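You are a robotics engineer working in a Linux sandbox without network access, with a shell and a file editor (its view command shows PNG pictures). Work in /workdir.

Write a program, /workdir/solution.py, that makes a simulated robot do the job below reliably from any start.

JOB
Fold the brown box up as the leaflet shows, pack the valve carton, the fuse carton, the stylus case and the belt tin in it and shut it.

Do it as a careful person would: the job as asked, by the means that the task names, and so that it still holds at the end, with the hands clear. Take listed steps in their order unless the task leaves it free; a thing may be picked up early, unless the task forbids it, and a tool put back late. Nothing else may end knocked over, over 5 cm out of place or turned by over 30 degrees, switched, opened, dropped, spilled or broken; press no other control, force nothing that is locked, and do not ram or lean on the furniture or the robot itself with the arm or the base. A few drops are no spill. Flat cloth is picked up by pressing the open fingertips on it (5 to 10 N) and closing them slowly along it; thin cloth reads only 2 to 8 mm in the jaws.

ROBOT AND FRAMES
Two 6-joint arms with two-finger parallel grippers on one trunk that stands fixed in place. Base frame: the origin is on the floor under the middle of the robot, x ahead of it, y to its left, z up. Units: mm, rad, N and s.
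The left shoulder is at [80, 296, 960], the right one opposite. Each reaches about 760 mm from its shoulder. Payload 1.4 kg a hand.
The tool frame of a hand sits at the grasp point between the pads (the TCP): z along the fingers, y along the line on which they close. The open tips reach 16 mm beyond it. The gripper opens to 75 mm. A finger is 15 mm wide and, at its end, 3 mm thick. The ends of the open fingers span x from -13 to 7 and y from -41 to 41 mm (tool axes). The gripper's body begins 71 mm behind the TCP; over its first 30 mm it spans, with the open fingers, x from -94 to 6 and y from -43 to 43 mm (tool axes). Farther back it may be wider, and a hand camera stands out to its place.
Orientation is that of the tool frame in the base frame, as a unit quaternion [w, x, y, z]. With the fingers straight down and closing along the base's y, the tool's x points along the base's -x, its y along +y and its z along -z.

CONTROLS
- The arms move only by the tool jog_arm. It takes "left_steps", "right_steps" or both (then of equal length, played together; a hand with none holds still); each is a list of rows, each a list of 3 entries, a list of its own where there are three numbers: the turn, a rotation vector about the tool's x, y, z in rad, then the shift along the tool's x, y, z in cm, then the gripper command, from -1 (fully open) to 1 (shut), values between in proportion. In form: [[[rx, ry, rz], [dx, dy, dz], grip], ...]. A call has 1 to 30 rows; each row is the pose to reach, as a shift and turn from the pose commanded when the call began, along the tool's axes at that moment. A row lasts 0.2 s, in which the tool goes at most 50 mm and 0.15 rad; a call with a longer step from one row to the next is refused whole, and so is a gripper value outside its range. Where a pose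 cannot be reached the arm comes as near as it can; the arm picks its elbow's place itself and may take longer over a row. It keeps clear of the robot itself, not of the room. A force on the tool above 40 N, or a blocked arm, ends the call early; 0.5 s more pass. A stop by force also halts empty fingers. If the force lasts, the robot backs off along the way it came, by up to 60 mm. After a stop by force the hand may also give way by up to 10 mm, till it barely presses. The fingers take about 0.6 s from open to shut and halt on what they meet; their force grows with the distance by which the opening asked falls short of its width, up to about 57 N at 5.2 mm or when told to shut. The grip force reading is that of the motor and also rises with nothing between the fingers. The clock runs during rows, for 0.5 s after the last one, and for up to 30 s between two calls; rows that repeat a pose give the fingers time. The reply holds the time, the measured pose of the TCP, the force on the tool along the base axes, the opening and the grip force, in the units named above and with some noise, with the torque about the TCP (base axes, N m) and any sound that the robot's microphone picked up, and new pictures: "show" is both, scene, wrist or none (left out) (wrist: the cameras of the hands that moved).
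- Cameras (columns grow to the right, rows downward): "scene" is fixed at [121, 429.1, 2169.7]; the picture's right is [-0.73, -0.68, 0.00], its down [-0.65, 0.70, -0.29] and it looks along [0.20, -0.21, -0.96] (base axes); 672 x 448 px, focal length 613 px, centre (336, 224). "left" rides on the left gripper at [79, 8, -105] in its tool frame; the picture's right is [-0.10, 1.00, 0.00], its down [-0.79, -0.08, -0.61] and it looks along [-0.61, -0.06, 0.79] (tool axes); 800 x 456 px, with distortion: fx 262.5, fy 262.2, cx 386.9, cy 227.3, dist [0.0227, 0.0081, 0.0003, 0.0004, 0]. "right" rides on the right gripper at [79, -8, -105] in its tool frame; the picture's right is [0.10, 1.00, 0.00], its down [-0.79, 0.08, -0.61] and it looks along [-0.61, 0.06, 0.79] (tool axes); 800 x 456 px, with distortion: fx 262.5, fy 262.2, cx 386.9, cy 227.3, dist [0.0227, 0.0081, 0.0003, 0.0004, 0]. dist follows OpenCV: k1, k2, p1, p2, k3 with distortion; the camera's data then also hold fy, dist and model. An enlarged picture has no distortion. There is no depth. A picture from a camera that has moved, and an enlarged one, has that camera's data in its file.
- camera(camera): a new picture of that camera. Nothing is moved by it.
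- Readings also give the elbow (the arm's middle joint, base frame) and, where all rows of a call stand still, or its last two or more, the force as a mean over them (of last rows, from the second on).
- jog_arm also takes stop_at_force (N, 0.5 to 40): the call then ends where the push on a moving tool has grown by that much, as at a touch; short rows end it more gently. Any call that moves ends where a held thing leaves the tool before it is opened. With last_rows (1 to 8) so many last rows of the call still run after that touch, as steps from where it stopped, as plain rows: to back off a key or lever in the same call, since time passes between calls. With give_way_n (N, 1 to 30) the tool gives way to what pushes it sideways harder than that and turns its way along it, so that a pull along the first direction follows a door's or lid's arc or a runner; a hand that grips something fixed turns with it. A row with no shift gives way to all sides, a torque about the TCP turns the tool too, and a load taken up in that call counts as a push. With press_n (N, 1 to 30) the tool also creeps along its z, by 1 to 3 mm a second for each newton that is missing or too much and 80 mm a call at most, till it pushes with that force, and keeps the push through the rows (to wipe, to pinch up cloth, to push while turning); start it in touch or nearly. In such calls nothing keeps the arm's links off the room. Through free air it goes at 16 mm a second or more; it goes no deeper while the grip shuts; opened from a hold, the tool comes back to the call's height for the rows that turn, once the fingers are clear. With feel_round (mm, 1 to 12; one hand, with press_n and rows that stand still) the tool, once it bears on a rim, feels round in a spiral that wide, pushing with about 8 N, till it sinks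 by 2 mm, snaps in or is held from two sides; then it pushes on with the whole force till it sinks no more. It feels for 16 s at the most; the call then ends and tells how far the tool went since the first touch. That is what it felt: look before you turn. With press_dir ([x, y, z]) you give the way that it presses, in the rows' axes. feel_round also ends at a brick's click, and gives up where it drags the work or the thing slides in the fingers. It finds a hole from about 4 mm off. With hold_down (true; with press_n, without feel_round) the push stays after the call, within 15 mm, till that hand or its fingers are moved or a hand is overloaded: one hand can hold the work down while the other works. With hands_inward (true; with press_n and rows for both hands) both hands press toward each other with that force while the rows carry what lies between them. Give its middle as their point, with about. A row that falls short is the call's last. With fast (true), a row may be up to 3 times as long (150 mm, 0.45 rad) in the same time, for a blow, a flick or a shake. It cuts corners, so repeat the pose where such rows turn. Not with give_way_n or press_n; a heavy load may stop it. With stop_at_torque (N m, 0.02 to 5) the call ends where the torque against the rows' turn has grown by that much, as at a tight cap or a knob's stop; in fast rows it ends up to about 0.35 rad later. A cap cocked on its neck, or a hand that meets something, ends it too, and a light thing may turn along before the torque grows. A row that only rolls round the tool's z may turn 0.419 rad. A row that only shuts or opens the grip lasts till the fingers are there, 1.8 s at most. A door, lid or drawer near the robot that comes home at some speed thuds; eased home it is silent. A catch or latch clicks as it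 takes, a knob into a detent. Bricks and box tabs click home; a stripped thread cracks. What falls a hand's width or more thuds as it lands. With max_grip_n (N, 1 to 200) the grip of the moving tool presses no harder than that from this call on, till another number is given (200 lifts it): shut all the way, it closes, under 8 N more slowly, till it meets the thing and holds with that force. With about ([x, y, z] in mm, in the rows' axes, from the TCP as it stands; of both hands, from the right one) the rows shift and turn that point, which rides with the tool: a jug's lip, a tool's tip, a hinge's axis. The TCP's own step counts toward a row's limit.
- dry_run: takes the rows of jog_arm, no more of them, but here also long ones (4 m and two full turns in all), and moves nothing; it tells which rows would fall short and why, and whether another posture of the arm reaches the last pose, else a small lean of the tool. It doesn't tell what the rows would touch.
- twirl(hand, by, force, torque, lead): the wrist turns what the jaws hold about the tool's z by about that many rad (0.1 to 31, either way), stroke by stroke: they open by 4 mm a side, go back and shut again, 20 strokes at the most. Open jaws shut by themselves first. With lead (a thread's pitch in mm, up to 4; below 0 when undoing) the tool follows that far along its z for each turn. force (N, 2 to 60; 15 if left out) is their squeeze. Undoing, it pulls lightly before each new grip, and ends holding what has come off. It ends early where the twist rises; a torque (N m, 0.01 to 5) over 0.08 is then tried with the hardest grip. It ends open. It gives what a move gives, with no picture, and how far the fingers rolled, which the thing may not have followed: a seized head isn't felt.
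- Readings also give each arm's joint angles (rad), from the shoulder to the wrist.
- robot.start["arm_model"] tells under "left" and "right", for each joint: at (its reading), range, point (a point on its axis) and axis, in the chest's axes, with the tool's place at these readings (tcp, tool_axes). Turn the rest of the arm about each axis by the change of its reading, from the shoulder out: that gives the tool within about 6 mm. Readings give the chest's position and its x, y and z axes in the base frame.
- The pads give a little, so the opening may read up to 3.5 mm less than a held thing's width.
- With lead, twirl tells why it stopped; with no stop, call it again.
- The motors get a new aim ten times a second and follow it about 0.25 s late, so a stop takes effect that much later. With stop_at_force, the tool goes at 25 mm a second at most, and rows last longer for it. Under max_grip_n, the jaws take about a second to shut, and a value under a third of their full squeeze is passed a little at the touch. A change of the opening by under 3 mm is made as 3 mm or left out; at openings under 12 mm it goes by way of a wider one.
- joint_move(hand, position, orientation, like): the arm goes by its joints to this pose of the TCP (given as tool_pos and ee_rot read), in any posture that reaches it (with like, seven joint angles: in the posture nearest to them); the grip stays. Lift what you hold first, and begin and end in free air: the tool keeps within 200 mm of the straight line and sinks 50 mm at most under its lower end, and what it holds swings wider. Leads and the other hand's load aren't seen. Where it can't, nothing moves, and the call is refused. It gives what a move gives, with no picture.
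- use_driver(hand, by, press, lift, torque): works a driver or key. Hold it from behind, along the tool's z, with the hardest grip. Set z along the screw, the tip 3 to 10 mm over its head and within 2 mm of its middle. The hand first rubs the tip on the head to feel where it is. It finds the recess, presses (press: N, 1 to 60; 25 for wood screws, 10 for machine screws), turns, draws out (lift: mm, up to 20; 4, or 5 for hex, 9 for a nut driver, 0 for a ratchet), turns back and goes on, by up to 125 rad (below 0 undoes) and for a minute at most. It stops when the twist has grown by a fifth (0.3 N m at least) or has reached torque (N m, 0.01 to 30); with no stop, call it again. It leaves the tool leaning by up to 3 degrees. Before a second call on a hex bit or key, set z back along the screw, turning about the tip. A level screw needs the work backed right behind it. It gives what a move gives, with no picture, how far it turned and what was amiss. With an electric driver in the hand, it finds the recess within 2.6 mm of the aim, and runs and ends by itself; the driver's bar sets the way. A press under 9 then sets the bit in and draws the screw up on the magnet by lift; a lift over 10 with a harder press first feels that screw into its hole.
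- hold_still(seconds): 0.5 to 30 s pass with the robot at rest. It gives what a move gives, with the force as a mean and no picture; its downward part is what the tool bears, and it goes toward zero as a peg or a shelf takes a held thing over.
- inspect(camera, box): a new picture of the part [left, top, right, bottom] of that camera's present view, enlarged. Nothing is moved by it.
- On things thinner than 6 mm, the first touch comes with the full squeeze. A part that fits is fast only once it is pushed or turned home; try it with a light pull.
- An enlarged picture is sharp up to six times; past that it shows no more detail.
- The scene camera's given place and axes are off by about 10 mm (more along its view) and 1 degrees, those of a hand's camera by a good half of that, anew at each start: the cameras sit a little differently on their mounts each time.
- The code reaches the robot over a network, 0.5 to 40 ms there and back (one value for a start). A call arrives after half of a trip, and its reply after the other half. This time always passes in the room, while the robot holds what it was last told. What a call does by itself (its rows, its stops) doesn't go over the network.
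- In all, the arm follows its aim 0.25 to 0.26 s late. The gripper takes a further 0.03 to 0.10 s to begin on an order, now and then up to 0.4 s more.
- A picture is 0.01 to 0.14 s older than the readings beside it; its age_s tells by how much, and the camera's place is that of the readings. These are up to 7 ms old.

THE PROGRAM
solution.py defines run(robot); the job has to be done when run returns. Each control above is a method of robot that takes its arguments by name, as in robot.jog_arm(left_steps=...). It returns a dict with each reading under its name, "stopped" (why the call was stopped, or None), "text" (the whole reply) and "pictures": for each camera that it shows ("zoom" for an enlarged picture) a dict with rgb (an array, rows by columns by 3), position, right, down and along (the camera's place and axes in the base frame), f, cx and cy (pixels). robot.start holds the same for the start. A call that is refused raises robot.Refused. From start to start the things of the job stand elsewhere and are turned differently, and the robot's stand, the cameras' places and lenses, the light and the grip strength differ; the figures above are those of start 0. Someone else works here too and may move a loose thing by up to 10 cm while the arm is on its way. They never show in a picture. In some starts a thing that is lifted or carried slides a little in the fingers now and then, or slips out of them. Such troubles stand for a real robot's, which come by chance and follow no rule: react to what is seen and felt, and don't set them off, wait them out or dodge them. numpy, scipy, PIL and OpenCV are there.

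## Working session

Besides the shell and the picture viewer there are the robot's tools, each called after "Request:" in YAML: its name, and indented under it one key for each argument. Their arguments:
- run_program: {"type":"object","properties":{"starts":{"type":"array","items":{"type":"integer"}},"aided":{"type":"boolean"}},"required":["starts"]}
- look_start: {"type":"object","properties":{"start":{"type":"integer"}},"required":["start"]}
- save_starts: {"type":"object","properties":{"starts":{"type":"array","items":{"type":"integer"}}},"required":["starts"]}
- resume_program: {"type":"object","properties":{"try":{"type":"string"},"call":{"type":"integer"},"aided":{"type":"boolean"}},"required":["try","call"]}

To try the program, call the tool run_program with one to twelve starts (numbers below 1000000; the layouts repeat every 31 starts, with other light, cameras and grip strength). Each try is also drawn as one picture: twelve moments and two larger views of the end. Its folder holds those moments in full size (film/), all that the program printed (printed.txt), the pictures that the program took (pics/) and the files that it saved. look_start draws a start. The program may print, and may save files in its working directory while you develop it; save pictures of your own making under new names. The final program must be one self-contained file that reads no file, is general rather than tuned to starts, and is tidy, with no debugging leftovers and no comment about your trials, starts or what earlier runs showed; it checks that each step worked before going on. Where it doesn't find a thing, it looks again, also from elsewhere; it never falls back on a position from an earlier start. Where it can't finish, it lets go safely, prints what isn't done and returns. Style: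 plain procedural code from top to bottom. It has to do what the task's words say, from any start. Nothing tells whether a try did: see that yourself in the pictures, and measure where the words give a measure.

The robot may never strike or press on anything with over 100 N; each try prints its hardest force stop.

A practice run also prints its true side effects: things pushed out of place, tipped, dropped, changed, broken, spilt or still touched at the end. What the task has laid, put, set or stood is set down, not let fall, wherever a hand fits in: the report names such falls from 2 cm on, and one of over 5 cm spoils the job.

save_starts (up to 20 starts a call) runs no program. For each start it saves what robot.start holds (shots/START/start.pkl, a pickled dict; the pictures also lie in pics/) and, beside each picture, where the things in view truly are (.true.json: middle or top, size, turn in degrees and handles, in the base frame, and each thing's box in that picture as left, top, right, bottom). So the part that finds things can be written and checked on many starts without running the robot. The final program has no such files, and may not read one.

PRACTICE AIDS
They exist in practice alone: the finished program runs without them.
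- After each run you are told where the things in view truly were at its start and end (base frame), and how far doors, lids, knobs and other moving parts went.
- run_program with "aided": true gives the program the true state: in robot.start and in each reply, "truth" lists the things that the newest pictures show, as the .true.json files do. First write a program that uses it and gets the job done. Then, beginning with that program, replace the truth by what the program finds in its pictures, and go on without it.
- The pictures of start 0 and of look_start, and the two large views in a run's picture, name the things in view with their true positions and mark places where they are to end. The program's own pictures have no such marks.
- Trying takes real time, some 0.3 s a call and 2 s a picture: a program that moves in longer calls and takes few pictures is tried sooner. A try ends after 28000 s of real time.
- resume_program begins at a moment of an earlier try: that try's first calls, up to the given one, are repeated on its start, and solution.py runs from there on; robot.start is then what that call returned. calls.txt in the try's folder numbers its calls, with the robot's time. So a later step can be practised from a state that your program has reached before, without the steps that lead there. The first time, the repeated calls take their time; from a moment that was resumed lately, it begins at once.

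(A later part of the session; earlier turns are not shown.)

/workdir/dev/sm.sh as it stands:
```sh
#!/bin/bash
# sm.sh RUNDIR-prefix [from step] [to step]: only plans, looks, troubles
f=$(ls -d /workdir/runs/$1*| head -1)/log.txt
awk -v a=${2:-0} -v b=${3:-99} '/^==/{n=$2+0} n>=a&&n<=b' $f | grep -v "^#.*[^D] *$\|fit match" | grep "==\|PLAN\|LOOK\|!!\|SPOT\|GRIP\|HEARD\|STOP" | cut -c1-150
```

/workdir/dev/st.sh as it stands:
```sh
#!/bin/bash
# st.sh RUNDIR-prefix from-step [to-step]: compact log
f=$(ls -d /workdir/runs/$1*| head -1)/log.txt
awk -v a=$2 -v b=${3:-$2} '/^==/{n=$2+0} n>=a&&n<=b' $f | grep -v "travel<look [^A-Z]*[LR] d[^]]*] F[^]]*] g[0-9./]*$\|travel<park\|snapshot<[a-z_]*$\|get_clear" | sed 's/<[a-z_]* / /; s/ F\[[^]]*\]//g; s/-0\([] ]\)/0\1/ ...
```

```bash
cd /workdir; cat src/g_things.py src/i_shut.py; cat dev/hooks.py; dev/sm.sh 090_start19 11
```

```text
# ---------------------------------------------------------------- finding the things to be packed

BOARD, FLOOR = 10.0, 2.8


def rising(value, low, high):
    return np.clip((value - low) / (high - low), 0, 1)


def blueness(r, g, b):
    return rising((b - np.maximum(r, g)) / b, 0.08, 0.22)


def greenness(r, g, b):
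    return rising((g - np.maximum(r, b)) / g, 0.06, 0.2)


def redness(r, g, b):
    return rising((r - 3 * g + 2 * b) / r, 0.1, 0.35) * rising(1 - b / r, 0.1, 0.25)


def yellowness(r, g, b):
    """Told against the wood and the card round it, since bright light makes these yellowish too."""
    yellow = g / r - 0.3 * b / g
    ground = np.clip(np.median(np.r_[yellow[(b < 0.87 * g) & (g < r)], 0.6]), 0.56, 0.72)
    return rising(yellow - ground, 0.06, 0.13) * rising(b / g, 0.98, 0.92) * rising(g / r, 1.28, 1.18)


def thing(length, width, height, hue, spot=None, play=11, labelled=False, rim=0):
    """A thing goes to its spot in the box, lengthwise along y and with that much play.

    A labelled thing has a white end, and rim is the width of a bare rim round its coloured top.
    """
    return SimpleNamespace(length=length, width=width, height=height, hue=hue, spot=spot, play=play, labelled=labelled,
                           rim=rim, round=length == width)


THINGS = {'valve carton': thing(68, 24, 24, blueness, (-55, 4), play=20, labelled=True),
          'fuse carton': thing(68, 24, 24, greenness, (55, 4), play=20, labelled=True),
          'stylus case': thing(42, 30, 20, redness, (0, -21)),
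          'belt tin': thing(47, 47, 19, yellowness, (0, 36), rim=2.5)}


def from_above(view, middle, height, reach, cell):
    """The level plane at that height round middle as the view shows it: colours against the mat's, and where it shows."""
    x, y = np.mgrid[-reach:reach + 1:cell, -reach:reach + 1:cell]
    cells = np.dstack([x + middle[0], y + middle[1], 0.0 * x + TABLE + height])
    pixels = project(view, moved(inverse(view.pose), cells)).astype('f4')
    colours = (cv2.remap(cv2.GaussianBlur(view.rgb, (0, 0), 0.6), pixels, None, cv2.INTER_LINEAR) + 6) / S.grey[view.hand]
    steep = unit(view.pose[:3, 3] - cells)[..., 2] > 0.45
    return cells, colours.astype('f4'), (lookup(view.room, pixels) > 3) & steep


def outside_of(item, x, y):
    """How far points, given along and across a thing, lie outside its outline."""
    if item.round:
        return np.hypot(x, y) - item.length / 2 + 0.5
    return np.maximum(abs(x) - item.length / 2, abs(y) - item.width / 2)


def outlines(item, yaw, eye):
    """How far the cells round a thing's top lie outside that top, and outside all of it as seen from eye."""
    x, y = np.mgrid[-60:61, -60:61].astype('f4')
    levels = [(x + (x - eye[0]) * depth / eye[2], y + (y - eye[1]) * depth / eye[2]) for depth in np.linspace(0, item.height, 5)]
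    outside = np.array([outside_of(item, u * cos(yaw) + v * sin(yaw), v * cos(yaw) - u * sin(yaw)) for u, v in levels])
    return outside[0] + item.rim, outside.min(0)


def pattern(off_top, off_thing):
    """Weights for a thing's top and against what lies round it."""
    rim, core, ring = (off_top > -4) & (off_top < 0), off_top <= -4, (off_thing > 0.5) & (off_thing < 7)
    return np.dstack([0.6 * rim / rim.sum() + 0.4 * core / core.sum(), -1.6 * ring / ring.sum()]).astype('f4')


def level_under(view, place):
    """How high what a thing stands on is: the box's floor, the board, or the table; None where too little shows."""
    if (abs(moved(inverse(S.box), [*place[:2], TABLE])[:2]) < [95, 68]).all():
        return FLOOR
    cells, colours, shows = from_above(view, place, BOARD, 60, 3)
    r, g, b = colours[shows & (np.linalg.norm(cells - place, axis=2) > 44)].T
    if len(r) < 650:
        return None
    return BOARD if np.mean(r > 1.25 * b) > 0.3 else 0.0


def match_thing(view, item, place, level):
    """How well a thing near place matches the view at best, and the pose of its underside then.

    A match counts less on the green mat, which holds other work in like colours, and where a label is lacking.
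    """
    cells, colours, shows = from_above(view, place, level + item.height, 88, 1)
    (r, g, b), palest = colours.transpose(2, 0, 1), colours.min(2)
    pale = rising(palest / colours.max(2), 0.62, 0.75)
    white = pale * rising(palest / np.median(palest[shows]), 1.25, 1.5)
    label = np.maximum(white, 0.7 * pale * rising(g / r, 1.06, 1.02) * (item.labelled and level > 0))
    likeness = np.where(shows, np.maximum(item.hue(r, g, b), [label, white]), 0.3).transpose(1, 2, 0).astype('f4')
    score, middle, yaw = -np.inf, place, 0
    for turns in ([0], [0]) if item.round else (range(0, 180, 10), range(-8, 9, 2)):
        score, eye = -np.inf, view.pose[:3, 3] - [*middle[:2], cells[0, 0, 2]]
        for tried in yaw + np.array(turns):
            scores = cv2.matchTemplate(likeness, pattern(*outlines(item, tried, eye)), cv2.TM_CCORR)
            if scores.max() > score:
                score, yaw, (row, column) = scores.max(), tried, np.unravel_index(scores.argmax(), scores.shape)
        middle = cells[row + 60, column + 60]
    (off_top, off_thing), window = outlines(item, yaw, eye), np.s_[row:row + 121, column:column + 121]
    on_green = np.where(shows, g > 1.1 * np.maximum(r, b), 0.3)[window][abs(off_thing - 10) < 8].mean()
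    unlabelled = item.labelled and (label * shows)[window][off_top < 0].mean() < 0.1
    return score - 0.35 * max(rising(on_green, 0.12, 0.3), unlabelled), raised(on_table(*middle[:2], yaw), level)


def sightings(view, item, middle, reach):
    """Each place round middle where the thing seems to be, as how well it matches and the pose of its underside."""
    cells, colours, shows = from_above(view, middle, BOARD + item.height, reach, 2)
    hue, found = (item.hue(*colours.transpose(2, 0, 1)) * shows).astype('f4'), []
    stands_out = cv2.GaussianBlur(hue, (0, 0), 5) - cv2.GaussianBlur(hue, (0, 0), 20)
    while stands_out.max() > 0.22 and len(found) < 5:
        place = cells[np.unravel_index(stands_out.argmax(), hue.shape)]
        stands_out[np.linalg.norm(cells - place, axis=2) < 40] = 0
        level = level_under(view, place)
        if level is None:
            continue
        score, T = match_thing(view, item, place, level)
        if not item.round and score < match_thing(view, thing(39, 39, 30, item.hue), place, level)[0]:
            score = 0
        found.append((score, T))
    return found


# ---------------------------------------------------------------- shutting the lid

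LID_X = -10


def rearward(angle):
    return np.array([0, cos(angle), sin(angle)])


def on_lid(wall, lid, reach):
    """The point of the lid's outer face that lies reach from its crease."""
    return [LID_X, 69, HALF_CARD] + 48 * rearward(wall) + reach * rearward(wall + lid) - HALF_CARD * rearward(wall + lid + 90)


def behind_lid(wall, lid, reach, force=ZERO, gap=0, **pace):
    """The left hand's front finger behind the lid."""
    total = wall + lid
    tip = on_lid(wall, lid, reach) if total > 65 else on_lid(wall, lid, 129) - (129 - reach) * rearward(65)
    return fingertip(tip + 2.3 * cos(np.clip(total - 65, 0, 90)) * Y, -1, 35, gap, np.interp(total, [50, 120], [27, 14]), force, **pace)


def astride_lid(lid, down, forward, **pace):
    """The left hand's front finger pressing the lid down, and its rear one holding the back wall up."""
    tip = on_lid(90, lid, 50)
    _, back, up = np.array([LID_X, 71.5, 38]) - tip
    point = fingertip(tip, -1, atan2(-up, back), np.hypot(back, up), 14, [0, -forward, -down], **pace)
    point.at = point.at * (down - forward) / (down + forward + 1e-6)
    return point


def shoehorn(y, z, push=0, down=0, **pace):
    """The right hand's shut fingers, whose rear face bears on the edge of the lid's flap."""
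    return fingertip([LID_X, y, z], 1, -24, 0, 0, [0, push, -down], **pace)


def at_flap_edge(angle, push, **pace):
    _, y, z = on_lid(90, 64, 129) + 39.6 * rearward(154 + angle)
    return shoehorn(y - 2, max(57, z - 14), push, 0.22 * push, **pace)


def look_at_lid():
    shut = {'back wall': 88, 'lid': 94, 'lid flap': 88, 'left lid wing': 90, 'right lid wing': 90, 'left back ear': 89,
            'right back ear': 89}
    ajar = [({'back wall': wall, 'lid': lid, 'lid flap': 62}, {'lid': (lid - 20, lid + 15), 'lid flap': (30, 90)})
            for wall, lid in ((33, 20), (48, 35), (52, 52))]
    look(guesses=[(shut, {})] + ajar)


def lid_is_shut():
    return S.angles['back wall'] > 75 and S.angles['back wall'] + S.angles['lid'] > 165


def shut_lid():
    """The left hand brings the lid over and presses it down while the right one guides its flap in behind the front wall."""
    if lid_is_shut():
        return True
    wall, lid = S.angles['back wall'], S.angles['lid']
    reach = np.interp(wall + lid, [50, 120], [105, 76])
    first = shift(22 * rearward(max(wall + lid, 90) - 90)) @ behind_lid(wall, lid, reach).pose
    arrange([plan([way(first, 0), way(backed_out(first, 50), 0), behind_lid(62, 24, 90), behind_lid(90, 30, 76), astride_lid(58, 0, 0), astride_lid(86, 0, 0)],
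                  [on_wall_top(LID_X), way(raised(on_wall_top(LID_X).pose, 25), 0), shoehorn(-118, 75), shoehorn(-48, 38), shoehorn(-80, 100)],
                  [(LID_X, -69), (LID_X, 69)])])
    travel('left', backed_out(first, 50), 0)
    move('left', [way(first, stride=15)])
    T = on_wall_top(LID_X).pose
    travel('right', raised(T, 25), 0, 100)
    move('right', [way(raised(T, 8), rows=2), way(T, rows=3), on_wall_top(LID_X, 4, rows=2), on_wall_top(LID_X, 15, rows=5)])
    half = max(30, min(lid, 55))
    move('left', [behind_lid(a, b, far, force * rearward(max(a + b, 65) + 100))
                  for a, b, far, force in ramp(14, (wall, 90), (lid, half), (reach, 76), (1.5, 2.6))])
    move('left', [behind_lid(90, b, far, force * rearward(way_), gap)
                  for b, far, force, way_, gap in ramp(10, (half, 58), (76, 50), (2.6, 4.2), (190 + half, 268), (0, 60))]
         + [astride_lid(58, 4.2, 0, rows=3)])
    move('right', [way(T, rows=4), way(raised(T, 7), rows=2), way(shift([0, -55, 14]) @ T, stride=15),
                   way(shift([0, -30, 0]) @ at_flap_edge(46, 0).pose, rows=2), way(shift([0, -16, 0]) @ at_flap_edge(46, 0).pose, rows=2)])
    tuck = list(zip(range(46, 95, 8), (1, 2, 3, 3.8, 4.4, 4.8, 5.2)))
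    play([astride_lid(60, 4.2, 0.7 * push, rows=2) for _, push in tuck], [at_flap_edge(angle, push, rows=2) for angle, push in tuck])
    play([astride_lid(64, 5.5, 4, rows=4), astride_lid(70, 9, 4, rows=4)], [shoehorn(-49, 56, 5.5, rows=4), shoehorn(-48, 39, 5.5, rows=4)])
    play([astride_lid(76, 15, 3, rows=4), astride_lid(82, 19, 1, rows=4)], [shoehorn(-50, 39, 4, rows=4), shoehorn(-53, 42, 1, rows=4)])
    play([astride_lid(86, 16, 0, rows=4), astride_lid(90, 12, 3, rows=4)], [shoehorn(-62, 58, rows=4), shoehorn(-80, 100, rows=4)])
    move('left', [way(aim('left'), rows=5), way(raised(aim('left'), 90), stride=10)])
    look_at_lid()
    return lid_is_shut()



def press_home():
    """Presses the front wall's tabs and the lid's front home once more, and feels whether the lid lies level."""
    press_wall_top([LID_X])
    touch = shoehorn(-40, 48).pose
    move('right', [way(raised(touch, 25)), way(raised(touch, 8), rows=2), shoehorn(-40, 48, down=2, rows=4), way(touch, force=-2 * Z, rows=2)])
    height = true_pose('right')[2, 3] - TABLE
    move('right', [way(raised(touch, 40))])
    return height < 56
# ======== development only
import pickle, time, traceback, sys, zlib, base64
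np.set_printoptions(precision=0, suppress=True, linewidth=200)
D = SimpleNamespace(calls=0, truth={}, seen={}, t0=time.time(), step=-1, first=0, last=99, states={}, log=open('log.txt', 'w'), views=[], rows=0, tries=6)
SHORT = dict(zip(NAMES[1:], 'FW WT IW BW LID FL LS LB LF LW RS RB RF RW'.split()))
_ask, _run, _attempt, _look, _arrange, _calibrate, _table_picture, _match_box = ask, run, attempt, look, arrange, calibrate, table_picture, match_box
D.spots, D.pics = [], {}
def keep(view):
    if D.calls not in D.pics: D.pics[D.calls] = (cv2.imencode('.jpg', view.rgb.astype('u1')[..., ::-1], [1, 96])[1], view.hand, view.focal, view.centre, view.dist)
def log(*a): _print(*a, file=D.log, flush=True)
def nums(v): return '[' + ' '.join(f'{x:.0f}' for x in v) + ']'
def ask(control, **k):
    D.calls += 1
    r = _ask(control, **k); s = ''
    for t in r.get('truth', []):
        D.truth[t['name']] = t; n = t['name'][10:]
        if n in SHORT and abs(t['now'] - D.seen.get(n, 0)) > 1.5: D.seen[n] = t['now']; s += f" {SHORT[n]}{t['now']:.0f}"
        if n not in SHORT and 'centre' in t and t['name'] != 'brown box inside':
            c = np.r_[t['centre'], t.get('yaw', 0), t.get('tilt', 0)]
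            if abs(c - D.seen.get(t['name'], c if t['name'] != 'brown box' else 0)).max() > 1.5: s += f" {t['name'].split()[0]}{nums(c)}"; D.seen[t['name']] = c
            D.seen.setdefault(t['name'], c)
    names = [f for f in (sys._getframe(i).f_code.co_name for i in range(1, 8) if i < len(traceback.extract_stack())) if f not in ('ask', 'send', 'play', 'move', 'attempt', 'run', '<module>', '<listcomp>')]
    R = getattr(S, 'box', WORLD)[:3, :3].T
    for h in HANDS:
        if h + '_steps' in k: s = f" {h[0].upper()} d{nums(R @ (true_pose(h) - S.aim[h].pose)[:3, 3])} F{nums(R @ r[h + '_contact_force'])} g{opening(h)}/{squeeze(h):.0f}" + s
    if r.get('heard'): s += f" HEARD {r['heard']}"
    if r.get('stopped'): s += f" STOP {r['stopped'][:80]}"
    log(f"#{D.calls} {'<'.join(names[:2])}{s}")
    return r
def match_box(view, angles, doubtful, *a):
    fit = _match_box(view, angles, doubtful, *a)
    log(f'   fit match {fit.match:.2f} support {fit.support} doubt {fit.place_doubt:.1f}', {SHORT[n]: (round(fit.angles[n]), round(float(fit.doubt[n]), 1)) for n in doubtful})
    keep(view); D.views.append((D.calls, view.pose, S.box, dict(angles), doubtful, {h: (true_pose(h), opening(h)) for h in HANDS}, dict(D.truth)))
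    return fit
def look(*a, **k):
    _look(*a, **k); b = D.truth.get('brown box'); s = ''
    if b:
        s = 'err ' + nums(planar(S.box) - planar(on_table(*b['centre'][:2], b['yaw']) @ shift([0, 1.9, 0])))
        s += ''.join(f" {SHORT[n]}{S.angles[n]:.0f}/{D.seen[n]:.0f}" for n in D.seen if n in SHORT and abs(S.angles[n] - D.seen[n]) > 3)
    log('   LOOK', nums(planar(S.box)), s); D.states[f'c{D.calls}'] = state()
_after = look_after_setback
def look_after_setback(*a):
    _after(*a); D.left -= 1
    if D.left <= 0: raise RuntimeError('dev: enough tries')
_print = print
def print(*a): log('   !!', *a); _print(*a)
def arrange(w, *a, **k):
    c = _arrange(w, *a, **k); log('   PLAN', nums(planar(S.box)), f'margin {margins(planar(S.box)[None], c)[0]:.0f} worth {c.worth}', getattr(getattr(c, 'flap', 0), 'camera_side', '')); return c
def state(): return zlib.compress(pickle.dumps(({k: v for k, v in vars(S).items() if k != 'robot' and k != 'reading'}, D.calls, D.seen, {k: v for k, v in S.reading.items() if k not in ('pictures', 'truth')})))
def attempt(what, *a):
    D.step += 1
    if not D.first <= D.step <= D.last: return True
    D.states[D.step] = state(); log(f'== {D.step} {what}'); c = D.calls
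    D.left = D.tries; D.name = a[0].__name__
    ok = _attempt(what, *a); D.states[D.step + 1] = state(); D.summary.append(f'{D.step}:{D.calls - c}' + ('' if ok else ' FAILED')); return ok
_spot_thing, _choose_grip = spot_thing, choose_grip
def spot_thing(view, name, *a):
    D.spots.append((D.calls, name, a, view.pose, S.box, S.grey, {h: (true_pose(h), opening(h)) for h in HANDS}, dict(D.truth))); keep(view)
    F = sightings(view, THINGS[name], *a); ok = _spot_thing(view, name, *a); t = D.truth.get(name); s = ''
    if ok and t: p = planar(S.places[name]); s = 'err ' + nums([*(p[:2] - t['centre'][:2]), S.places[name][2, 3] + THINGS[name].height / 2 - t['centre'][2], (p[2] - t.get('yaw', 0) + 90) % 180 - 90])
    log('   SPOT', name, [round(float(f[0]), 2) for f in F], nums(planar(S.places[name])) if ok else 'none', s); return ok
def choose_grip(name, gap, liked):
    T, slant = _choose_grip(name, gap, liked); log(f'   GRIP slant {slant} z {nums(100 * T[:3, 2])} margin {grip_margin(name, S.places[name] @ T, gap):.0f}'); return T, slant
def calibrate(shots, tips):
    D.cost = _calibrate(shots, tips); return D.cost
def table_picture(shots):
    c = _table_picture(shots); log('   CAL', len(shots), f'cost {D.cost:.0f}', *[S.errors[h].round(1).tolist() for h in HANDS]); np.save('map.npy', c.astype('f2')); return c
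def run(robot):
    D.summary = []
    try: _run(robot)
    except Exception: print(traceback.format_exc()[-900:] if 'dev: enough' not in traceback.format_exc()[-30:] else 'enough tries')
    pickle.dump((D.states, D.views, D.spots, D.pics), open('states.pkl', 'wb'))
    print(' '.join(D.summary), f'real {time.time()-D.t0:.0f}s cpu {time.process_time():.0f}s')
NEW_STATE = {}
== 11 pack the valve carton
   LOOK [381 145 -10] err [-0 -2 0] WT80/83 LID13/16
   PLAN [381 145 -10] margin 26 worth -5 
   SPOT valve carton [0.84] [481 -80 96] err [-8 -7 0 -2]
   SPOT fuse carton [0.91, -0.17, -0.29, -0.1, 0.06] [411 -58 84] err [-7 -7 0 1]
   SPOT stylus case [0.0, 0.94] [346 -97 104] err [-4 -9 0 0]
   SPOT belt tin [0.44, -0.28, -0.27, -0.28, -0.32] none 
   GRIP slant 28 z [47 0 -88] margin 26
   SPOT valve carton [0.93] [487 -76 100] err [-2 -3 0 2]
   SPOT valve carton [0.86] [323 159 80] err [-5 -8 -0 1]
== 12 pack the fuse carton
   PLAN [378 152 -10] margin 26 worth -5 
   GRIP slant 28 z [47 0 -88] margin 26
   SPOT fuse carton [0.9, 0.91] [416 -56 84] err [-2 -5 0 1]
   SPOT fuse carton [0.89] [433 146 78] err [-2 -1 -0 0]
== 13 pack the stylus case
   PLAN [377 148 -11] margin 26 worth -5 
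   GRIP slant 28 z [47 0 -88] margin 26
   SPOT stylus case [0.86] [350 -96 104] err [0 -8 0 0]
   SPOT stylus case [0.9] [378 142 78] err [-3 2 -0 -1]
   PLAN [378 152 -10] margin 26 worth -5 
   GRIP slant 28 z [47 0 -88] margin 26
   SPOT stylus case [0.89] [377 141 80] err [-4 1 -0 1]
   SPOT stylus case [0.85] [376 131 80] err [-1 2 -0 1]
== 14 pack the belt tin
   PLAN [379 150 -10] margin 26 worth -5 
   SPOT belt tin [-0.26, -0.31, -0.26, -0.33, -0.44] none 
   SPOT belt tin [0.99, -0.18, -0.25, -0.24, -0.27] [276 -69 0] err [2 -8 0 88]
   GRIP slant 28 z [41 -23 -88] margin 26
   SPOT belt tin [0.82, 0.02, -0.18] [271 -60 0] err [-3 1 0 88]
   !! While trying to pack the belt tin: a move ended early: row 4 (row 4: the arm would meet the robot's body; short by 6.0 mm and 0.0 rad)
   LOOK [381 144 -10] err [-0 -4 0] WT80/83
   PLAN [381 144 -10] margin 26 worth -5 
   GRIP slant 28 z [41 -23 -88] margin 26
   SPOT belt tin [0.89, 0.11, 0.14] [271 -60 0] err [-3 1 0 88]
   !! While trying to pack the belt tin: a move ended early: row 4 (row 4: the arm would meet the robot's body; short by 6.0 mm and 0.0 rad)
   LOOK [381 145 -10] err [-1 -3 0] WT80/83
   PLAN [381 145 -10] margin 26 worth -5 
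   GRIP slant 28 z [41 -23 -88] margin 26
   SPOT belt tin [0.89, 0.14, -0.24] [271 -60 0] err [-3 1 0 88]
   !! While trying to pack the belt tin: a move ended early: row 4 (row 4: the arm would meet the robot's body; short by 7.0 mm and 0.0 rad)
   LOOK [380 145 -10] err [-1 -3 0] WT80/83
   PLAN [380 145 -10] margin 26 worth -5 
   GRIP slant 28 z [41 -23 -88] margin 26
   SPOT belt tin [0.89, -0.18, 0.09] [271 -60 0] err [-3 1 0 88]
   !! While trying to pack the belt tin: a move ended early: row 4 (row 4: the arm would meet the robot's body; short by 6.0 mm and 0.0 rad)
   LOOK [380 146 -10] err [-1 -2 0] WT80/83
   PLAN [380 146 -10] margin 26 worth -5 
   GRIP slant 28 z [41 -23 -88] margin 26
   SPOT belt tin [0.9, 0.17, -0.23] [271 -60 0] err [-3 1 0 88]
   !! While trying to pack the belt tin: a move ended early: row 4 (row 4: the arm would meet the robot's body; short by 6.0 mm and 0.0 rad)
   LOOK [381 145 -10] err [-1 -3 0] WT80/83
   PLAN [381 145 -10] margin 26 worth -5 
   GRIP slant 28 z [41 -23 -88] margin 26
   SPOT belt tin [0.9, -0.18, 0.14] [271 -60 0] err [-3 1 0 88]
   !! While trying to pack the belt tin: a move ended early: row 4 (row 4: the arm would meet the robot's body; short by 7.0 mm and 0.0 rad)
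   !! Not done: pack the belt tin; shut the lid; press the lid and the tabs home.
   !! 0:37 1:43 2:26 3:59 4:29 5:56 6:4 7:45 8:54 9:22 10:23 11:24 12:12 13:24 14:79 FAILED real 1209s cpu 124s
```

```bash
cd /workdir; for s in 1 4 5 6 8 10 11 13 15 19 22 28; do echo "--- $s"; grep '!!' runs/090_start$s/log.txt | cut -c1-200 | grep -v "belt tin: a move"; done
```

```text
--- 1
   !! 0:37 1:48 2:34 3:59 4:31 5:47 6:4 7:48 8:52 9:26 10:23 11:14 12:12 13:12 14:12 15:15 16:6 real 1163s cpu 120s
--- 4
   !! 0:38 1:39 2:90 3:59 4:29 5:47 6:0 7:53 8:50 9:34 10:15 11:24 12:12 13:22 14:12 15:24 16:6 real 1232s cpu 120s
--- 5
   !! 0:37 1:36 2:34 3:59 4:34 5:49 6:4 7:37 8:54 9:22 10:23 11:15 12:13 13:13 14:16 15:15 16:6 real 1108s cpu 89s
--- 6
   !! While trying to fold the right side up: a move ended early: stopped in row 6 (left hand): the force on the tool passed its limit at 40 N (the readings are from after the stop); the commanded pos
   !! While trying to fold the right side up: a move ended early: stopped in row 6 (left hand): the arm was blocked (hand on something outside); the commanded pose is now the measured one
   !! While trying to fold the lid's flap: the left hand did not get hold of the lid flap
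   !! 0:37 1:27 2:70 3:59 4:32 5:50 6:4 7:45 8:54 9:49 10:23 11:14 12:12 13:12 14:13 15:15 16:6 real 1214s cpu 113s
--- 8
   !! 0:37 1:27 2:34 3:59 4:33 5:49 6:4 7:46 8:53 9:22 10:23 11:15 12:14 13:12 14:13 15:15 16:6 real 1102s cpu 92s
--- 10
   !! While trying to fold the right side up: a move ended early: stopped in row 6 (left hand): the force on the tool passed its limit at 40 N (the readings are from after the stop); the commanded pos
   !! 0:37 1:27 2:51 3:59 4:32 5:48 6:4 7:38 8:54 9:22 10:23 11:14 12:12 13:12 14:13 15:15 16:6 real 1136s cpu 105s
--- 11
   !! While trying to fold the left side up: the left hand did not get hold of the left side
   !! 0:37 1:52 2:34 3:59 4:34 5:48 6:4 7:37 8:62 9:34 10:23 11:14 12:12 13:14 14:13 15:15 16:6 real 1136s cpu 91s
--- 13
   !! 0:37 1:27 2:37 3:59 4:30 5:47 6:4 7:37 8:54 9:26 10:23 11:14 12:13 13:12 14:14 15:15 16:6 real 1073s cpu 95s
--- 15
   !! While trying to fold the right side up: a move ended early: stopped in row 6 (left hand): the arm was blocked (hand on something outside); the commanded pose is now the measured one
   !! 0:37 1:45 2:67 3:59 4:35 5:50 6:4 7:38 8:52 9:22 10:23 11:16 12:12 13:14 14:14 15:15 16:6 real 1160s cpu 103s
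--- 19
   !! Not done: pack the belt tin; shut the lid; press the lid and the tabs home.
   !! 0:37 1:43 2:26 3:59 4:29 5:56 6:4 7:45 8:54 9:22 10:23 11:24 12:12 13:24 14:79 FAILED real 1209s cpu 124s
--- 22
   !! While trying to fold the left wing: the left hand did not get hold of the left lid wing
   !! While trying to fold the left wing: the left hand did not get hold of the left lid wing
   !! While trying to fold the left wing: the left hand did not get hold of the left lid wing
   !! 0:37 1:63 2:37 3:59 4:33 5:48 6:4 7:119 8:54 9:22 10:23 11:14 12:12 13:12 14:12 15:15 16:6 real 1271s cpu 106s
--- 28
   !! 0:37 1:27 2:34 3:59 4:29 5:50 6:4 7:38 8:54 9:22 10:23 11:24 12:12 13:14 14:13 15:15 16:6 real 1111s cpu 101s
```

```bash
cd /workdir; dev/st.sh 090_start6 2; dev/st.sh 090_start10 2
```

```text
== 2 fold the right side up
   PLAN [369 291 -18] margin 26 worth 0 90
#65 travel L d[-1 0 -2] g74 
#66 land L d[-1 -2 -1] g74 
#67 pry L d[-1 -1 -2] g65.0/13
#68 pry L d[-6 -1 -4] g44 RS8
#69 pry L d[7 -2 2] g74 
#70 land L d[1 -3 -1] g74 
#71 pry L d[0 -2 -2] g65.0/8 brown[370 291 741 -17 0]
#72 pry L d[14 1 0] g57 brown[368 292 742 -18 0] RS14 STOP stopped in row 6 (left hand): the force on the tool passed its limit at
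   !! While trying to fold the right side up: a move ended early: stopped in row 6 (left hand): the force on the tool passed its l
#76 anchor<park
#80 anchor<park
   fit match 0.84 support 174 doubt 0.4 {'RS': (9, 1.2)}
   LOOK [371 292 -18] err [3 -2 0] RS9/14
   PLAN [371 292 -18] margin 26 worth 0 90
#83 travel L d[-3 0 -2] g74 
#84 land L d[-3 -1 -1] g74 
#85 pry L d[-1 0 -1] g61.7/9
#86 pry L d[-4 -3 -5] g39 brown[362 294 741 -19 0] RS18
#87 pry L d[7 -2 2] g74 
#88 raise_flap L d[1 -1 0] g74 
   fit match 0.86 support 126 doubt 0.8 {'RS': (14, 1.3)}
   LOOK [365 293 -18] err [2 -3 1] RS14/18
   PLAN [365 293 -18] margin 26 worth 0 90
#91 travel L d[-2 0 -3] g74 
#92 land L d[-2 -2 -1] g74 
#93 pry L d[0 -2 -1] g54.5/8
#94 pry L d[12 -1 7] g36 brown[356 297 742 -19 0] RS22 STOP stopped in row 6 (left hand): the arm was blocked (hand on something o
   !! While trying to fold the right side up: a move ended early: stopped in row 6 (left hand): the arm was blocked (hand on somet
#98 anchor<park
#102 anchor<park
   fit match 0.80 support 158 doubt 0.4 {'RS': (18, 1.4)}
   LOOK [359 296 -20] err [2 -3 -1] RS18/22
   PLAN [359 296 -20] margin 26 worth 0 90
#105 travel L d[-1 -1 -2] g74 
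#106 land L d[-2 -2 -1] g74 
#107 pry L d[-3 -1 -1] g60.1/9
#108 pry L d[-3 -2 -3] g43.6/2 brown[344 302 741 -21 0] RS55
#109 pry L d[4 -2 1] g74 RS28
#110 raise_flap L d[1 0 3] g74 
   fit match 0.89 support 130 doubt 0.7 {'RS': (21, 1.8)}
   LOOK [347 301 -21] err [2 -2 0] RS21/28
   PLAN [347 301 -21] margin 26 worth 0 90
#113 travel L d[-2 0 -1] g74 
#114 land L d[-2 -2 -1] g74 
#115 pry L d[-3 0 -1] g54.8/6 brown[346 302 741 -21 0] RS34
#116 pry L d[-10 -1 -8] g25 brown[339 305 741 -21 0] RS98
#117 pry L d[5 -1 1] g74 RS48
#118 raise_flap L d[0 0 1] g74 
   fit match 0.88 support 124 doubt 0.7 {'RS': (54, 1.4)}
   LOOK [340 304 -21] err [2 -3 0] RS54/48
   PLAN [340 304 -21] margin 26 worth 0 90
#121 travel L d[-1 0 -2] g60 
#122 fold_flap L d[-8 1 4] g2.0/60 brown[330 308 742 -22 0] RS68
#123 set_jaws L d[-8 1 5] g2.0/60
#124 fold_flap L d[-7 1 4] g2.0/60 RS80
   PLAN [340 304 -21] margin 26 worth 0 
#125 fold_flap L d[4 1 5] g2.0/60 brown[346 301 742 -22 0] RS138 RB-4 RF-4
#126 fold_flap L d[6 1 5] g2.0/60 brown[347 304 742 -22 0] RS83 RB-1 RF-1
#127 fold_flap L d[4 1 6] g2.0/60 brown[346 302 742 -22 0] RS138 RB-4 RF-4
#128 fold_flap L d[7 2 6] g2.0/60 brown[348 303 742 -22 0] RS83 RB-1 RF-1
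#129 fold_flap L d[4 1 6] g2.0/60 RS139 RB-4 RF-4
#130 fold_flap L d[8 2 7] g2.0/60 RS84 RB-1 RF-1
#131 set_jaws L d[5 1 3] g30 RS78
#132 leave_hold L d[1 0 1] g30 
   fit match 0.87 support 129 doubt 0.4 {'RS': (80, 0.6)}
   LOOK [351 301 -22] err [2 -4 0]
== 2 fold the right side up
   PLAN [358 269 -31] margin 25 worth 0 90
#65 travel L d[-1 -1 -3] g74 
#66 land L d[-2 -2 0] g74 
#67 pry L d[-1 -1 -1] g66.7/14
#68 pry L d[-2 -1 -2] g63.7/8 RS31
#69 pry L d[2 -1 1] g74 RS10
#70 land L d[1 -2 -1] g74 
#71 pry L d[-1 -1 -1] g67.0/14
#72 pry L d[7 1 6] g47 brown[349 274 741 -32 0] RS26 STOP stopped in row 6 (left hand): the force on the tool passed its limit at 
   !! While trying to fold the right side up: a move ended early: stopped in row 6 (left hand): the force on the tool passed its l
#76 anchor<park
#80 anchor<park
   fit match 0.78 support 140 doubt 0.4 {'RS': (21, 1.6)}
   LOOK [347 279 -33] err [-2 2 -1] RS21/26
#83 travel L d[-1 -2 -1] g32 
#84 take_hold L d[-1 -2 0] g32 
#85 set_jaws L d[-2 -3 0] g2.0/53
#86 slide_to L d[-1 -3 0] g2.0/53 brown[347 275 742 -17 0]
#87 set_jaws L d[-1 -2 0] g30 
#88 leave_hold L d[2 -1 3] g30 
   fit match 0.89 support 123 doubt 0.9 {}
   LOOK [345 278 -17] err [-2 1 0]
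   PLAN [345 278 -17] margin 26 worth 0 90
#91 travel L d[-1 0 -1] g74 
#92 land L d[-2 -1 0] g74 
#93 pry L d[-1 -1 -1] g60.7/8
#94 pry L d[-2 -2 -3] g39.6/9 brown[334 280 741 -18 0] RS65
#95 pry L d[5 -2 1] g74 RS37
#96 raise_flap L d[1 0 2] g74 
   fit match 0.85 support 137 doubt 0.7 {'RS': (25, 3.6)}
   fit match 0.80 support 143 doubt 0.3 {'RS': (36, 2.3)}
   LOOK [332 283 -18] err [-2 2 0]
   PLAN [332 283 -18] margin 26 worth 0 90
#101 travel L d[-4 3 44] g60 
#102 travel L d[-1 0 -2] g60 
#103 fold_flap L d[-4 0 -1] g2.6/23 brown[332 281 742 -18 0] RS68
#104 set_jaws L d[-4 0 0] g2.6/23
#105 fold_flap L d[-3 0 0] g2.6/24 brown[330 281 742 -18 1] RS80
   PLAN [332 283 -18] margin 26 worth 0 
#106 fold_flap L d[0 1 2] g2.6/24 RS136 RB-2 RF-2
#107 fold_flap L d[-2 1 1] g2.3/23 brown[334 281 743 -18 1] RS81
#108 fold_flap L d[0 1 1] g2.6/24 brown[332 282 742 -18 0] RS137
#109 fold_flap L d[-1 2 0] g2.3/23 brown[334 281 742 -18 0] RS81
#110 fold_flap L d[-1 0 2] g2.6/24 brown[331 281 742 -18 0] RS137
#111 fold_flap L d[-1 1 1] g2.3/23 brown[334 282 742 -18 0] RS82
#112 set_jaws L d[-1 2 1] g30 RS77
#113 leave_hold L d[-1 1 1] g30 
   fit match 0.87 support 116 doubt 1.0 {'RS': (78, 0.6)}
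   LOOK [333 286 -18] err [-1 2 0]
```

```bash
cd /workdir; dev/st.sh 090_start4 2; dev/st.sh 090_start22 7
```

```text
== 2 fold the right side up
#78 travel L d[-1 0 0] g31 
#79 take_hold L d[0 1 -2] g31 
#80 set_jaws L d[1 1 -3] g2.0/60
#81 slide_to L d[-1 1 0] g2.0/60 brown[400 312 743 -16 1]
#82 set_jaws L d[-1 -1 -1] g30 
#83 leave_hold L d[1 0 1] g30 
   fit match 0.79 support 117 doubt 0.7 {}
   LOOK [399 320 -16] err [-1 6 0]
#86 travel L d[-1 -1 -1] g32 
#87 take_hold L d[-2 -2 -1] g32 
#88 set_jaws L d[-1 -2 -1] g2.0/60
#89 slide_to L d[0 0 0] g2.0/60 brown[395 333 742 -24 0]
#90 set_jaws L d[-1 0 0] g30 
#91 leave_hold L d[1 0 2] g30 
   fit match 0.77 support 130 doubt 0.4 {}
   LOOK [395 340 -24] err [-1 5 0]
   PLAN [395 340 -24] margin 25 worth 0 90
#94 travel L d[0 -1 0] g74 
#95 land L d[-2 -3 -1] g74 
#96 pry L d[-3 -1 -2] g68.6/15 brown[397 332 741 -24 0]
#97 pry L d[-5 -1 -4] g51 RS9
#98 pry L d[4 -2 0] g74 
#99 land L d[1 -1 -1] g74 
#100 pry L d[-1 -1 -1] g65.7/14
#101 pry L d[-5 -2 -6] g40 RS17
#102 pry L d[6 -2 1] g74 brown[398 330 741 -24 0]
#103 raise_flap L d[1 -1 2] g74 
   fit match 0.85 support 147 doubt 0.4 {'RS': (13, 1.1)}
   LOOK [397 338 -24] err [-2 7 0] RS13/17
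   PLAN [397 338 -24] margin 22 worth 0 90
#106 travel L d[-1 0 -1] g74 
#107 land L d[-2 -2 -1] g74 
#108 pry L d[-2 -1 -2] g66.7/14
#109 pry L d[-3 -2 -3] g43.6/10 brown[383 339 741 -26 0] RS39
#110 pry L d[5 -2 1] g74 RS22
#111 raise_flap L d[2 -1 2] g74 
   fit match 0.83 support 133 doubt 0.5 {'RS': (17, 1.4)}
   LOOK [382 347 -26] err [-2 6 0] RS17/22
   PLAN [382 347 -26] margin 17 worth 0 90
#114 travel L d[-1 -1 -2] g74 
#115 land L d[-2 -1 -1] g74 
#116 pry L d[-2 -1 -1] g61.4/7 RS24
#117 pry L d[-2 -2 -4] g42 brown[370 346 741 -27 0] RS58
#118 pry L d[5 -3 1] g74 RS29
#119 raise_flap L d[2 0 1] g74 
   fit match 0.76 support 131 doubt 0.4 {'RS': (22, 2.0)}
   LOOK [369 354 -27] err [-2 7 0] RS22/29
#122 travel L d[0 -1 -1] g32 
#123 take_hold L d[0 -2 -1] g32 
#124 set_jaws L d[0 -3 -2] g2.0/60 LS76
#125 slide_to L d[-2 -2 -1] g2.0/60 brown[393 333 742 -24 0]
#126 set_jaws L d[-1 -2 -1] g30 
#127 leave_hold L d[1 0 1] g30 
   fit match 0.82 support 137 doubt 0.5 {}
   LOOK [392 340 -24] err [-2 5 0] RS22/29
   PLAN [392 340 -24] margin 25 worth 0 90
#130 travel L d[-1 0 -1] g74 
#131 land L d[-2 -1 -1] g74 
#132 pry L d[-4 -1 -2] g54.8/7 RS32
#133 pry L d[-1 -1 -3] g33.7/6 brown[384 338 741 -25 0] RS76
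#134 pry L d[6 -1 0] g74 brown[381 340 741 -26 0] RS36
#135 raise_flap L d[2 -1 1] g74 
   fit match 0.81 support 136 doubt 0.5 {'RS': (21, 2.1)}
   LOOK [379 347 -26] err [-3 6 0] RS21/36
   PLAN [379 347 -26] margin 17 worth 0 90
#138 travel L d[-1 0 -1] g74 
#139 land L d[-2 0 -1] g74 
#140 pry L d[-12 0 -1] g33.7/2 RS67
#141 pry L d[-14 -2 -12] g10 brown[376 342 741 -27 0] RS120
#142 pry L d[6 -3 1] g74 RS60
#143 raise_flap L d[2 0 2] g74 
   fit match 0.80 support 129 doubt 0.5 {'RS': (64, 0.8)}
   LOOK [374 350 -26] err [-2 6 1] RS64/60
#146 travel L d[0 -3 -2] g32 
#147 take_hold L d[0 -2 -1] g32 
#148 set_jaws L d[0 -1 -1] g2.0/60
#149 slide_to L d[0 -1 0] g2.0/60 brown[385 393 742 -52 0]
#150 set_jaws L d[1 0 0] g30 
#151 leave_hold L d[1 0 1] g30 
   fit match 0.77 support 122 doubt 0.8 {}
   LOOK [385 402 -52] err [-2 8 0]
   PLAN [385 402 -52] margin 24 worth 0 -90
#154 travel L d[0 -1 -1] g59 
#155 fold_flap L d[-3 -1 3] g2.0/60 brown[380 396 742 -52 0] RS70
#156 set_jaws L d[-3 -1 3] g2.0/60
#157 fold_flap L d[-3 -1 2] g2.0/60 RS82
   PLAN [385 402 -52] margin 26 worth 0 
#158 fold_flap L d[-1 0 2] g2.0/60 brown[383 392 742 -52 0] RS137 RB-3 RF-3
#159 fold_flap L d[0 0 3] g2.0/60 brown[384 394 742 -52 0] RS82 RB-1 RF-1
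#160 fold_flap L d[0 -1 1] g2.0/60 brown[384 390 742 -52 0] RS138 RB-4 RF-4
#161 fold_flap L d[1 0 3] g2.0/60 brown[384 393 742 -52 0] RS83 RB-1 RF-1
#162 fold_flap L d[0 0 2] g2.0/60 RS138 RB-4 RF-4
#163 fold_flap L d[1 0 3] g2.0/60 RS83 RB-1 RF-1
#164 set_jaws L d[1 0 3] g30 RS78
#165 leave_hold L d[0 1 0] g30 
   fit match 0.76 support 117 doubt 0.9 {'RS': (78, 0.7)}
   LOOK [385 403 -51] err [-1 8 1]
== 7 fold the left wing
   PLAN [392 162 -9] margin 26 worth 0 270
#283 travel L d[-1 -1 0] g75 
#284 land L d[-5 -2 -3] g75 
#285 pry L d[-5 -2 -3] g71.6/14
#286 pry L d[3 -2 -4] g48 
#287 pry L d[-5 0 -1] g74 
#288 land L d[-3 0 -3] g74 
#289 pry L d[-5 -1 -3] g72.8/16 brown[393 169 742 -9 0]
#290 pry L d[2 -2 -3] g44 
#291 pry L d[-3 0 -1] g75 
#292 raise_flap L d[0 1 1] g75 
   fit match 0.64 support 124 doubt 0.3 {'LW': (25, 6.5)}
   fit match 0.78 support 103 doubt 0.4 {'LW': (25, 6.3)}
   fit match 0.76 support 136 doubt 0.3 {'LW': (25, 6.0)}
   fit match 0.58 support 115 doubt 0.4 {'LW': (25, 7.9)}
   fit match 0.66 support 121 doubt 0.5 {'LW': (25, 7.6)}
   LOOK [389 168 -9] err [-4 -3 0]
   PLAN [389 168 -9] margin 26 worth 0 270
#303 travel L d[-1 -1 0] g60 
#304 fold_flap L d[0 0 0] g0.0/42 brown[395 168 742 -10 0]
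#305 set_jaws L d[0 0 0] g0.0/42
   !! While trying to fold the left wing: the left hand did not get hold of the left lid wing
   fit match 0.83 support 106 doubt 0.3 {'LW': (25, 10.0)}
   fit match 0.68 support 116 doubt 0.2 {'LW': (25, 5.6)}
   fit match 0.75 support 90 doubt 0.3 {'LW': (25, 10.0)}
   fit match 0.79 support 158 doubt 0.3 {'LW': (25, 10.0)}
   fit match 0.66 support 142 doubt 0.5 {'LW': (25, 3.8)}
   LOOK [394 163 -10] err [-1 -7 0]
   PLAN [394 163 -10] margin 26 worth 0 270
#322 travel L d[-2 -3 -1] g60 
#323 fold_flap L d[0 0 1] g0.0/38 brown[400 164 742 -12 0]
#324 set_jaws L d[0 0 1] g0.0/38
   !! While trying to fold the left wing: the left hand did not get hold of the left lid wing
   fit match 0.84 support 107 doubt 0.2 {'LW': (25, 10.0)}
   fit match 0.72 support 121 doubt 0.2 {'LW': (25, 3.1)}
   fit match 0.76 support 91 doubt 0.3 {'LW': (25, 10.0)}
   fit match 0.74 support 155 doubt 0.3 {'LW': (25, 5.9)}
   fit match 0.76 support 161 doubt 0.4 {'LW': (25, 3.0)}
   LOOK [399 159 -12] err [-1 -7 0]
   PLAN [399 159 -12] margin 26 worth 0 270
#341 travel L d[-1 -1 0] g59 
#342 fold_flap L d[0 1 2] g0.0/38
#343 set_jaws L d[0 0 2] g0.0/37
   !! While trying to fold the left wing: the left hand did not get hold of the left lid wing
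   fit match 0.74 support 111 doubt 0.2 {'LW': (25, 10.0)}
   fit match 0.74 support 124 doubt 0.2 {'LW': (-1, 2.8)}
   LOOK [399 160 -12] err [-2 -6 0]
   PLAN [399 160 -12] margin 26 worth 0 270
#354 travel L d[-1 0 -1] g74 
#355 land L d[-5 1 -2] g74 
#356 pry L d[-3 -1 -2] g63.6/8
#357 pry L d[3 -1 -4] g43 LW4
#358 pry L d[-7 0 0] g74 
#359 land L d[-3 2 -2] g74 
#360 pry L d[-5 0 -2] g65.2/12 brown[398 165 742 -12 0] LW10
#361 pry L d[-6 -1 0] g51.6/3 LW61
#362 pry L d[-10 0 0] g74 brown[400 163 742 -13 0] LW27
#363 raise_flap L d[0 0 1] g74 
   fit match 0.76 support 148 doubt 0.3 {'LW': (30, 0.9)}
   LOOK [397 160 -13] err [-3 -5 0]
   PLAN [397 160 -13] margin 26 worth 0 270
#366 travel L d[-1 -1 -1] g60 
#367 fold_flap L d[4 1 6] g2.4/36 brown[408 165 743 -13 1] LW66
#368 set_jaws L d[4 1 6] g2.4/36
#369 fold_flap L d[4 0 3] g2.4/35 LW69
   PLAN [397 160 -13] margin 26 worth 0 
#370 fold_flap L d[2 0 7] g2.0/35 brown[403 166 742 -13 0] LW126
#371 fold_flap L d[-2 1 4] g2.0/35 brown[401 166 742 -13 0] LW72
#372 set_jaws L d[-2 0 3] g30 LW65
#373 leave_hold L d[0 0 2] g30 
   fit match 0.76 support 145 doubt 0.3 {'LW': (66, 0.6)}
   LOOK [398 163 -13] err [-4 -5 0]
   PLAN [398 163 -13] margin 26 worth 0 270
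#376 travel L d[-3 -1 -1] g75 
#377 flatten_wing L d[-3 -1 -1] g75 
#378 land L d[-5 1 -2] g74 
#379 flatten_wing L d[-19 0 -1] g29 LW159
#380 flatten_wing L d[-10 0 0] g72 LW84
#381 land L d[-6 -1 -2] g74 
#382 flatten_wing L d[-19 -3 -1] g28 LW163
#383 flatten_wing L d[-10 -2 0] g71 LW88
#384 land L d[-8 -2 -2] g74 
#385 flatten_wing L d[-21 -4 -1] g28 LW160
#386 flatten_wing L d[-12 -2 0] g71 LW90
#387 flatten_wing L d[0 1 2] g71 
   fit match 0.76 support 148 doubt 0.3 {'LW': (88, 0.7)}
   LOOK [397 163 -13] err [-3 -6 0]
   PLAN [397 163 -13] margin 26 worth 0 270
#390 travel L d[-2 -1 0] g74 
#391 flatten_wing L d[-3 0 0] g74 
#392 land L d[-3 2 -3] g74 
#393 flatten_wing L d[-16 0 -2] g28 brown[399 167 742 -13 0] LW169
#394 flatten_wing L d[-7 1 0] g71 LW94
#395 land L d[-7 -4 -2] g74 
#396 flatten_wing L d[-21 -2 -1] g29 brown[397 169 742 -12 0] LW162
#397 flatten_wing L d[-13 -1 1] g72 LW94
#398 flatten_wing L d[-1 0 1] g72 
   fit match 0.82 support 158 doubt 0.3 {'LW': (92, 0.7)}
   LOOK [395 164 -12] err [-3 -6 0]
```

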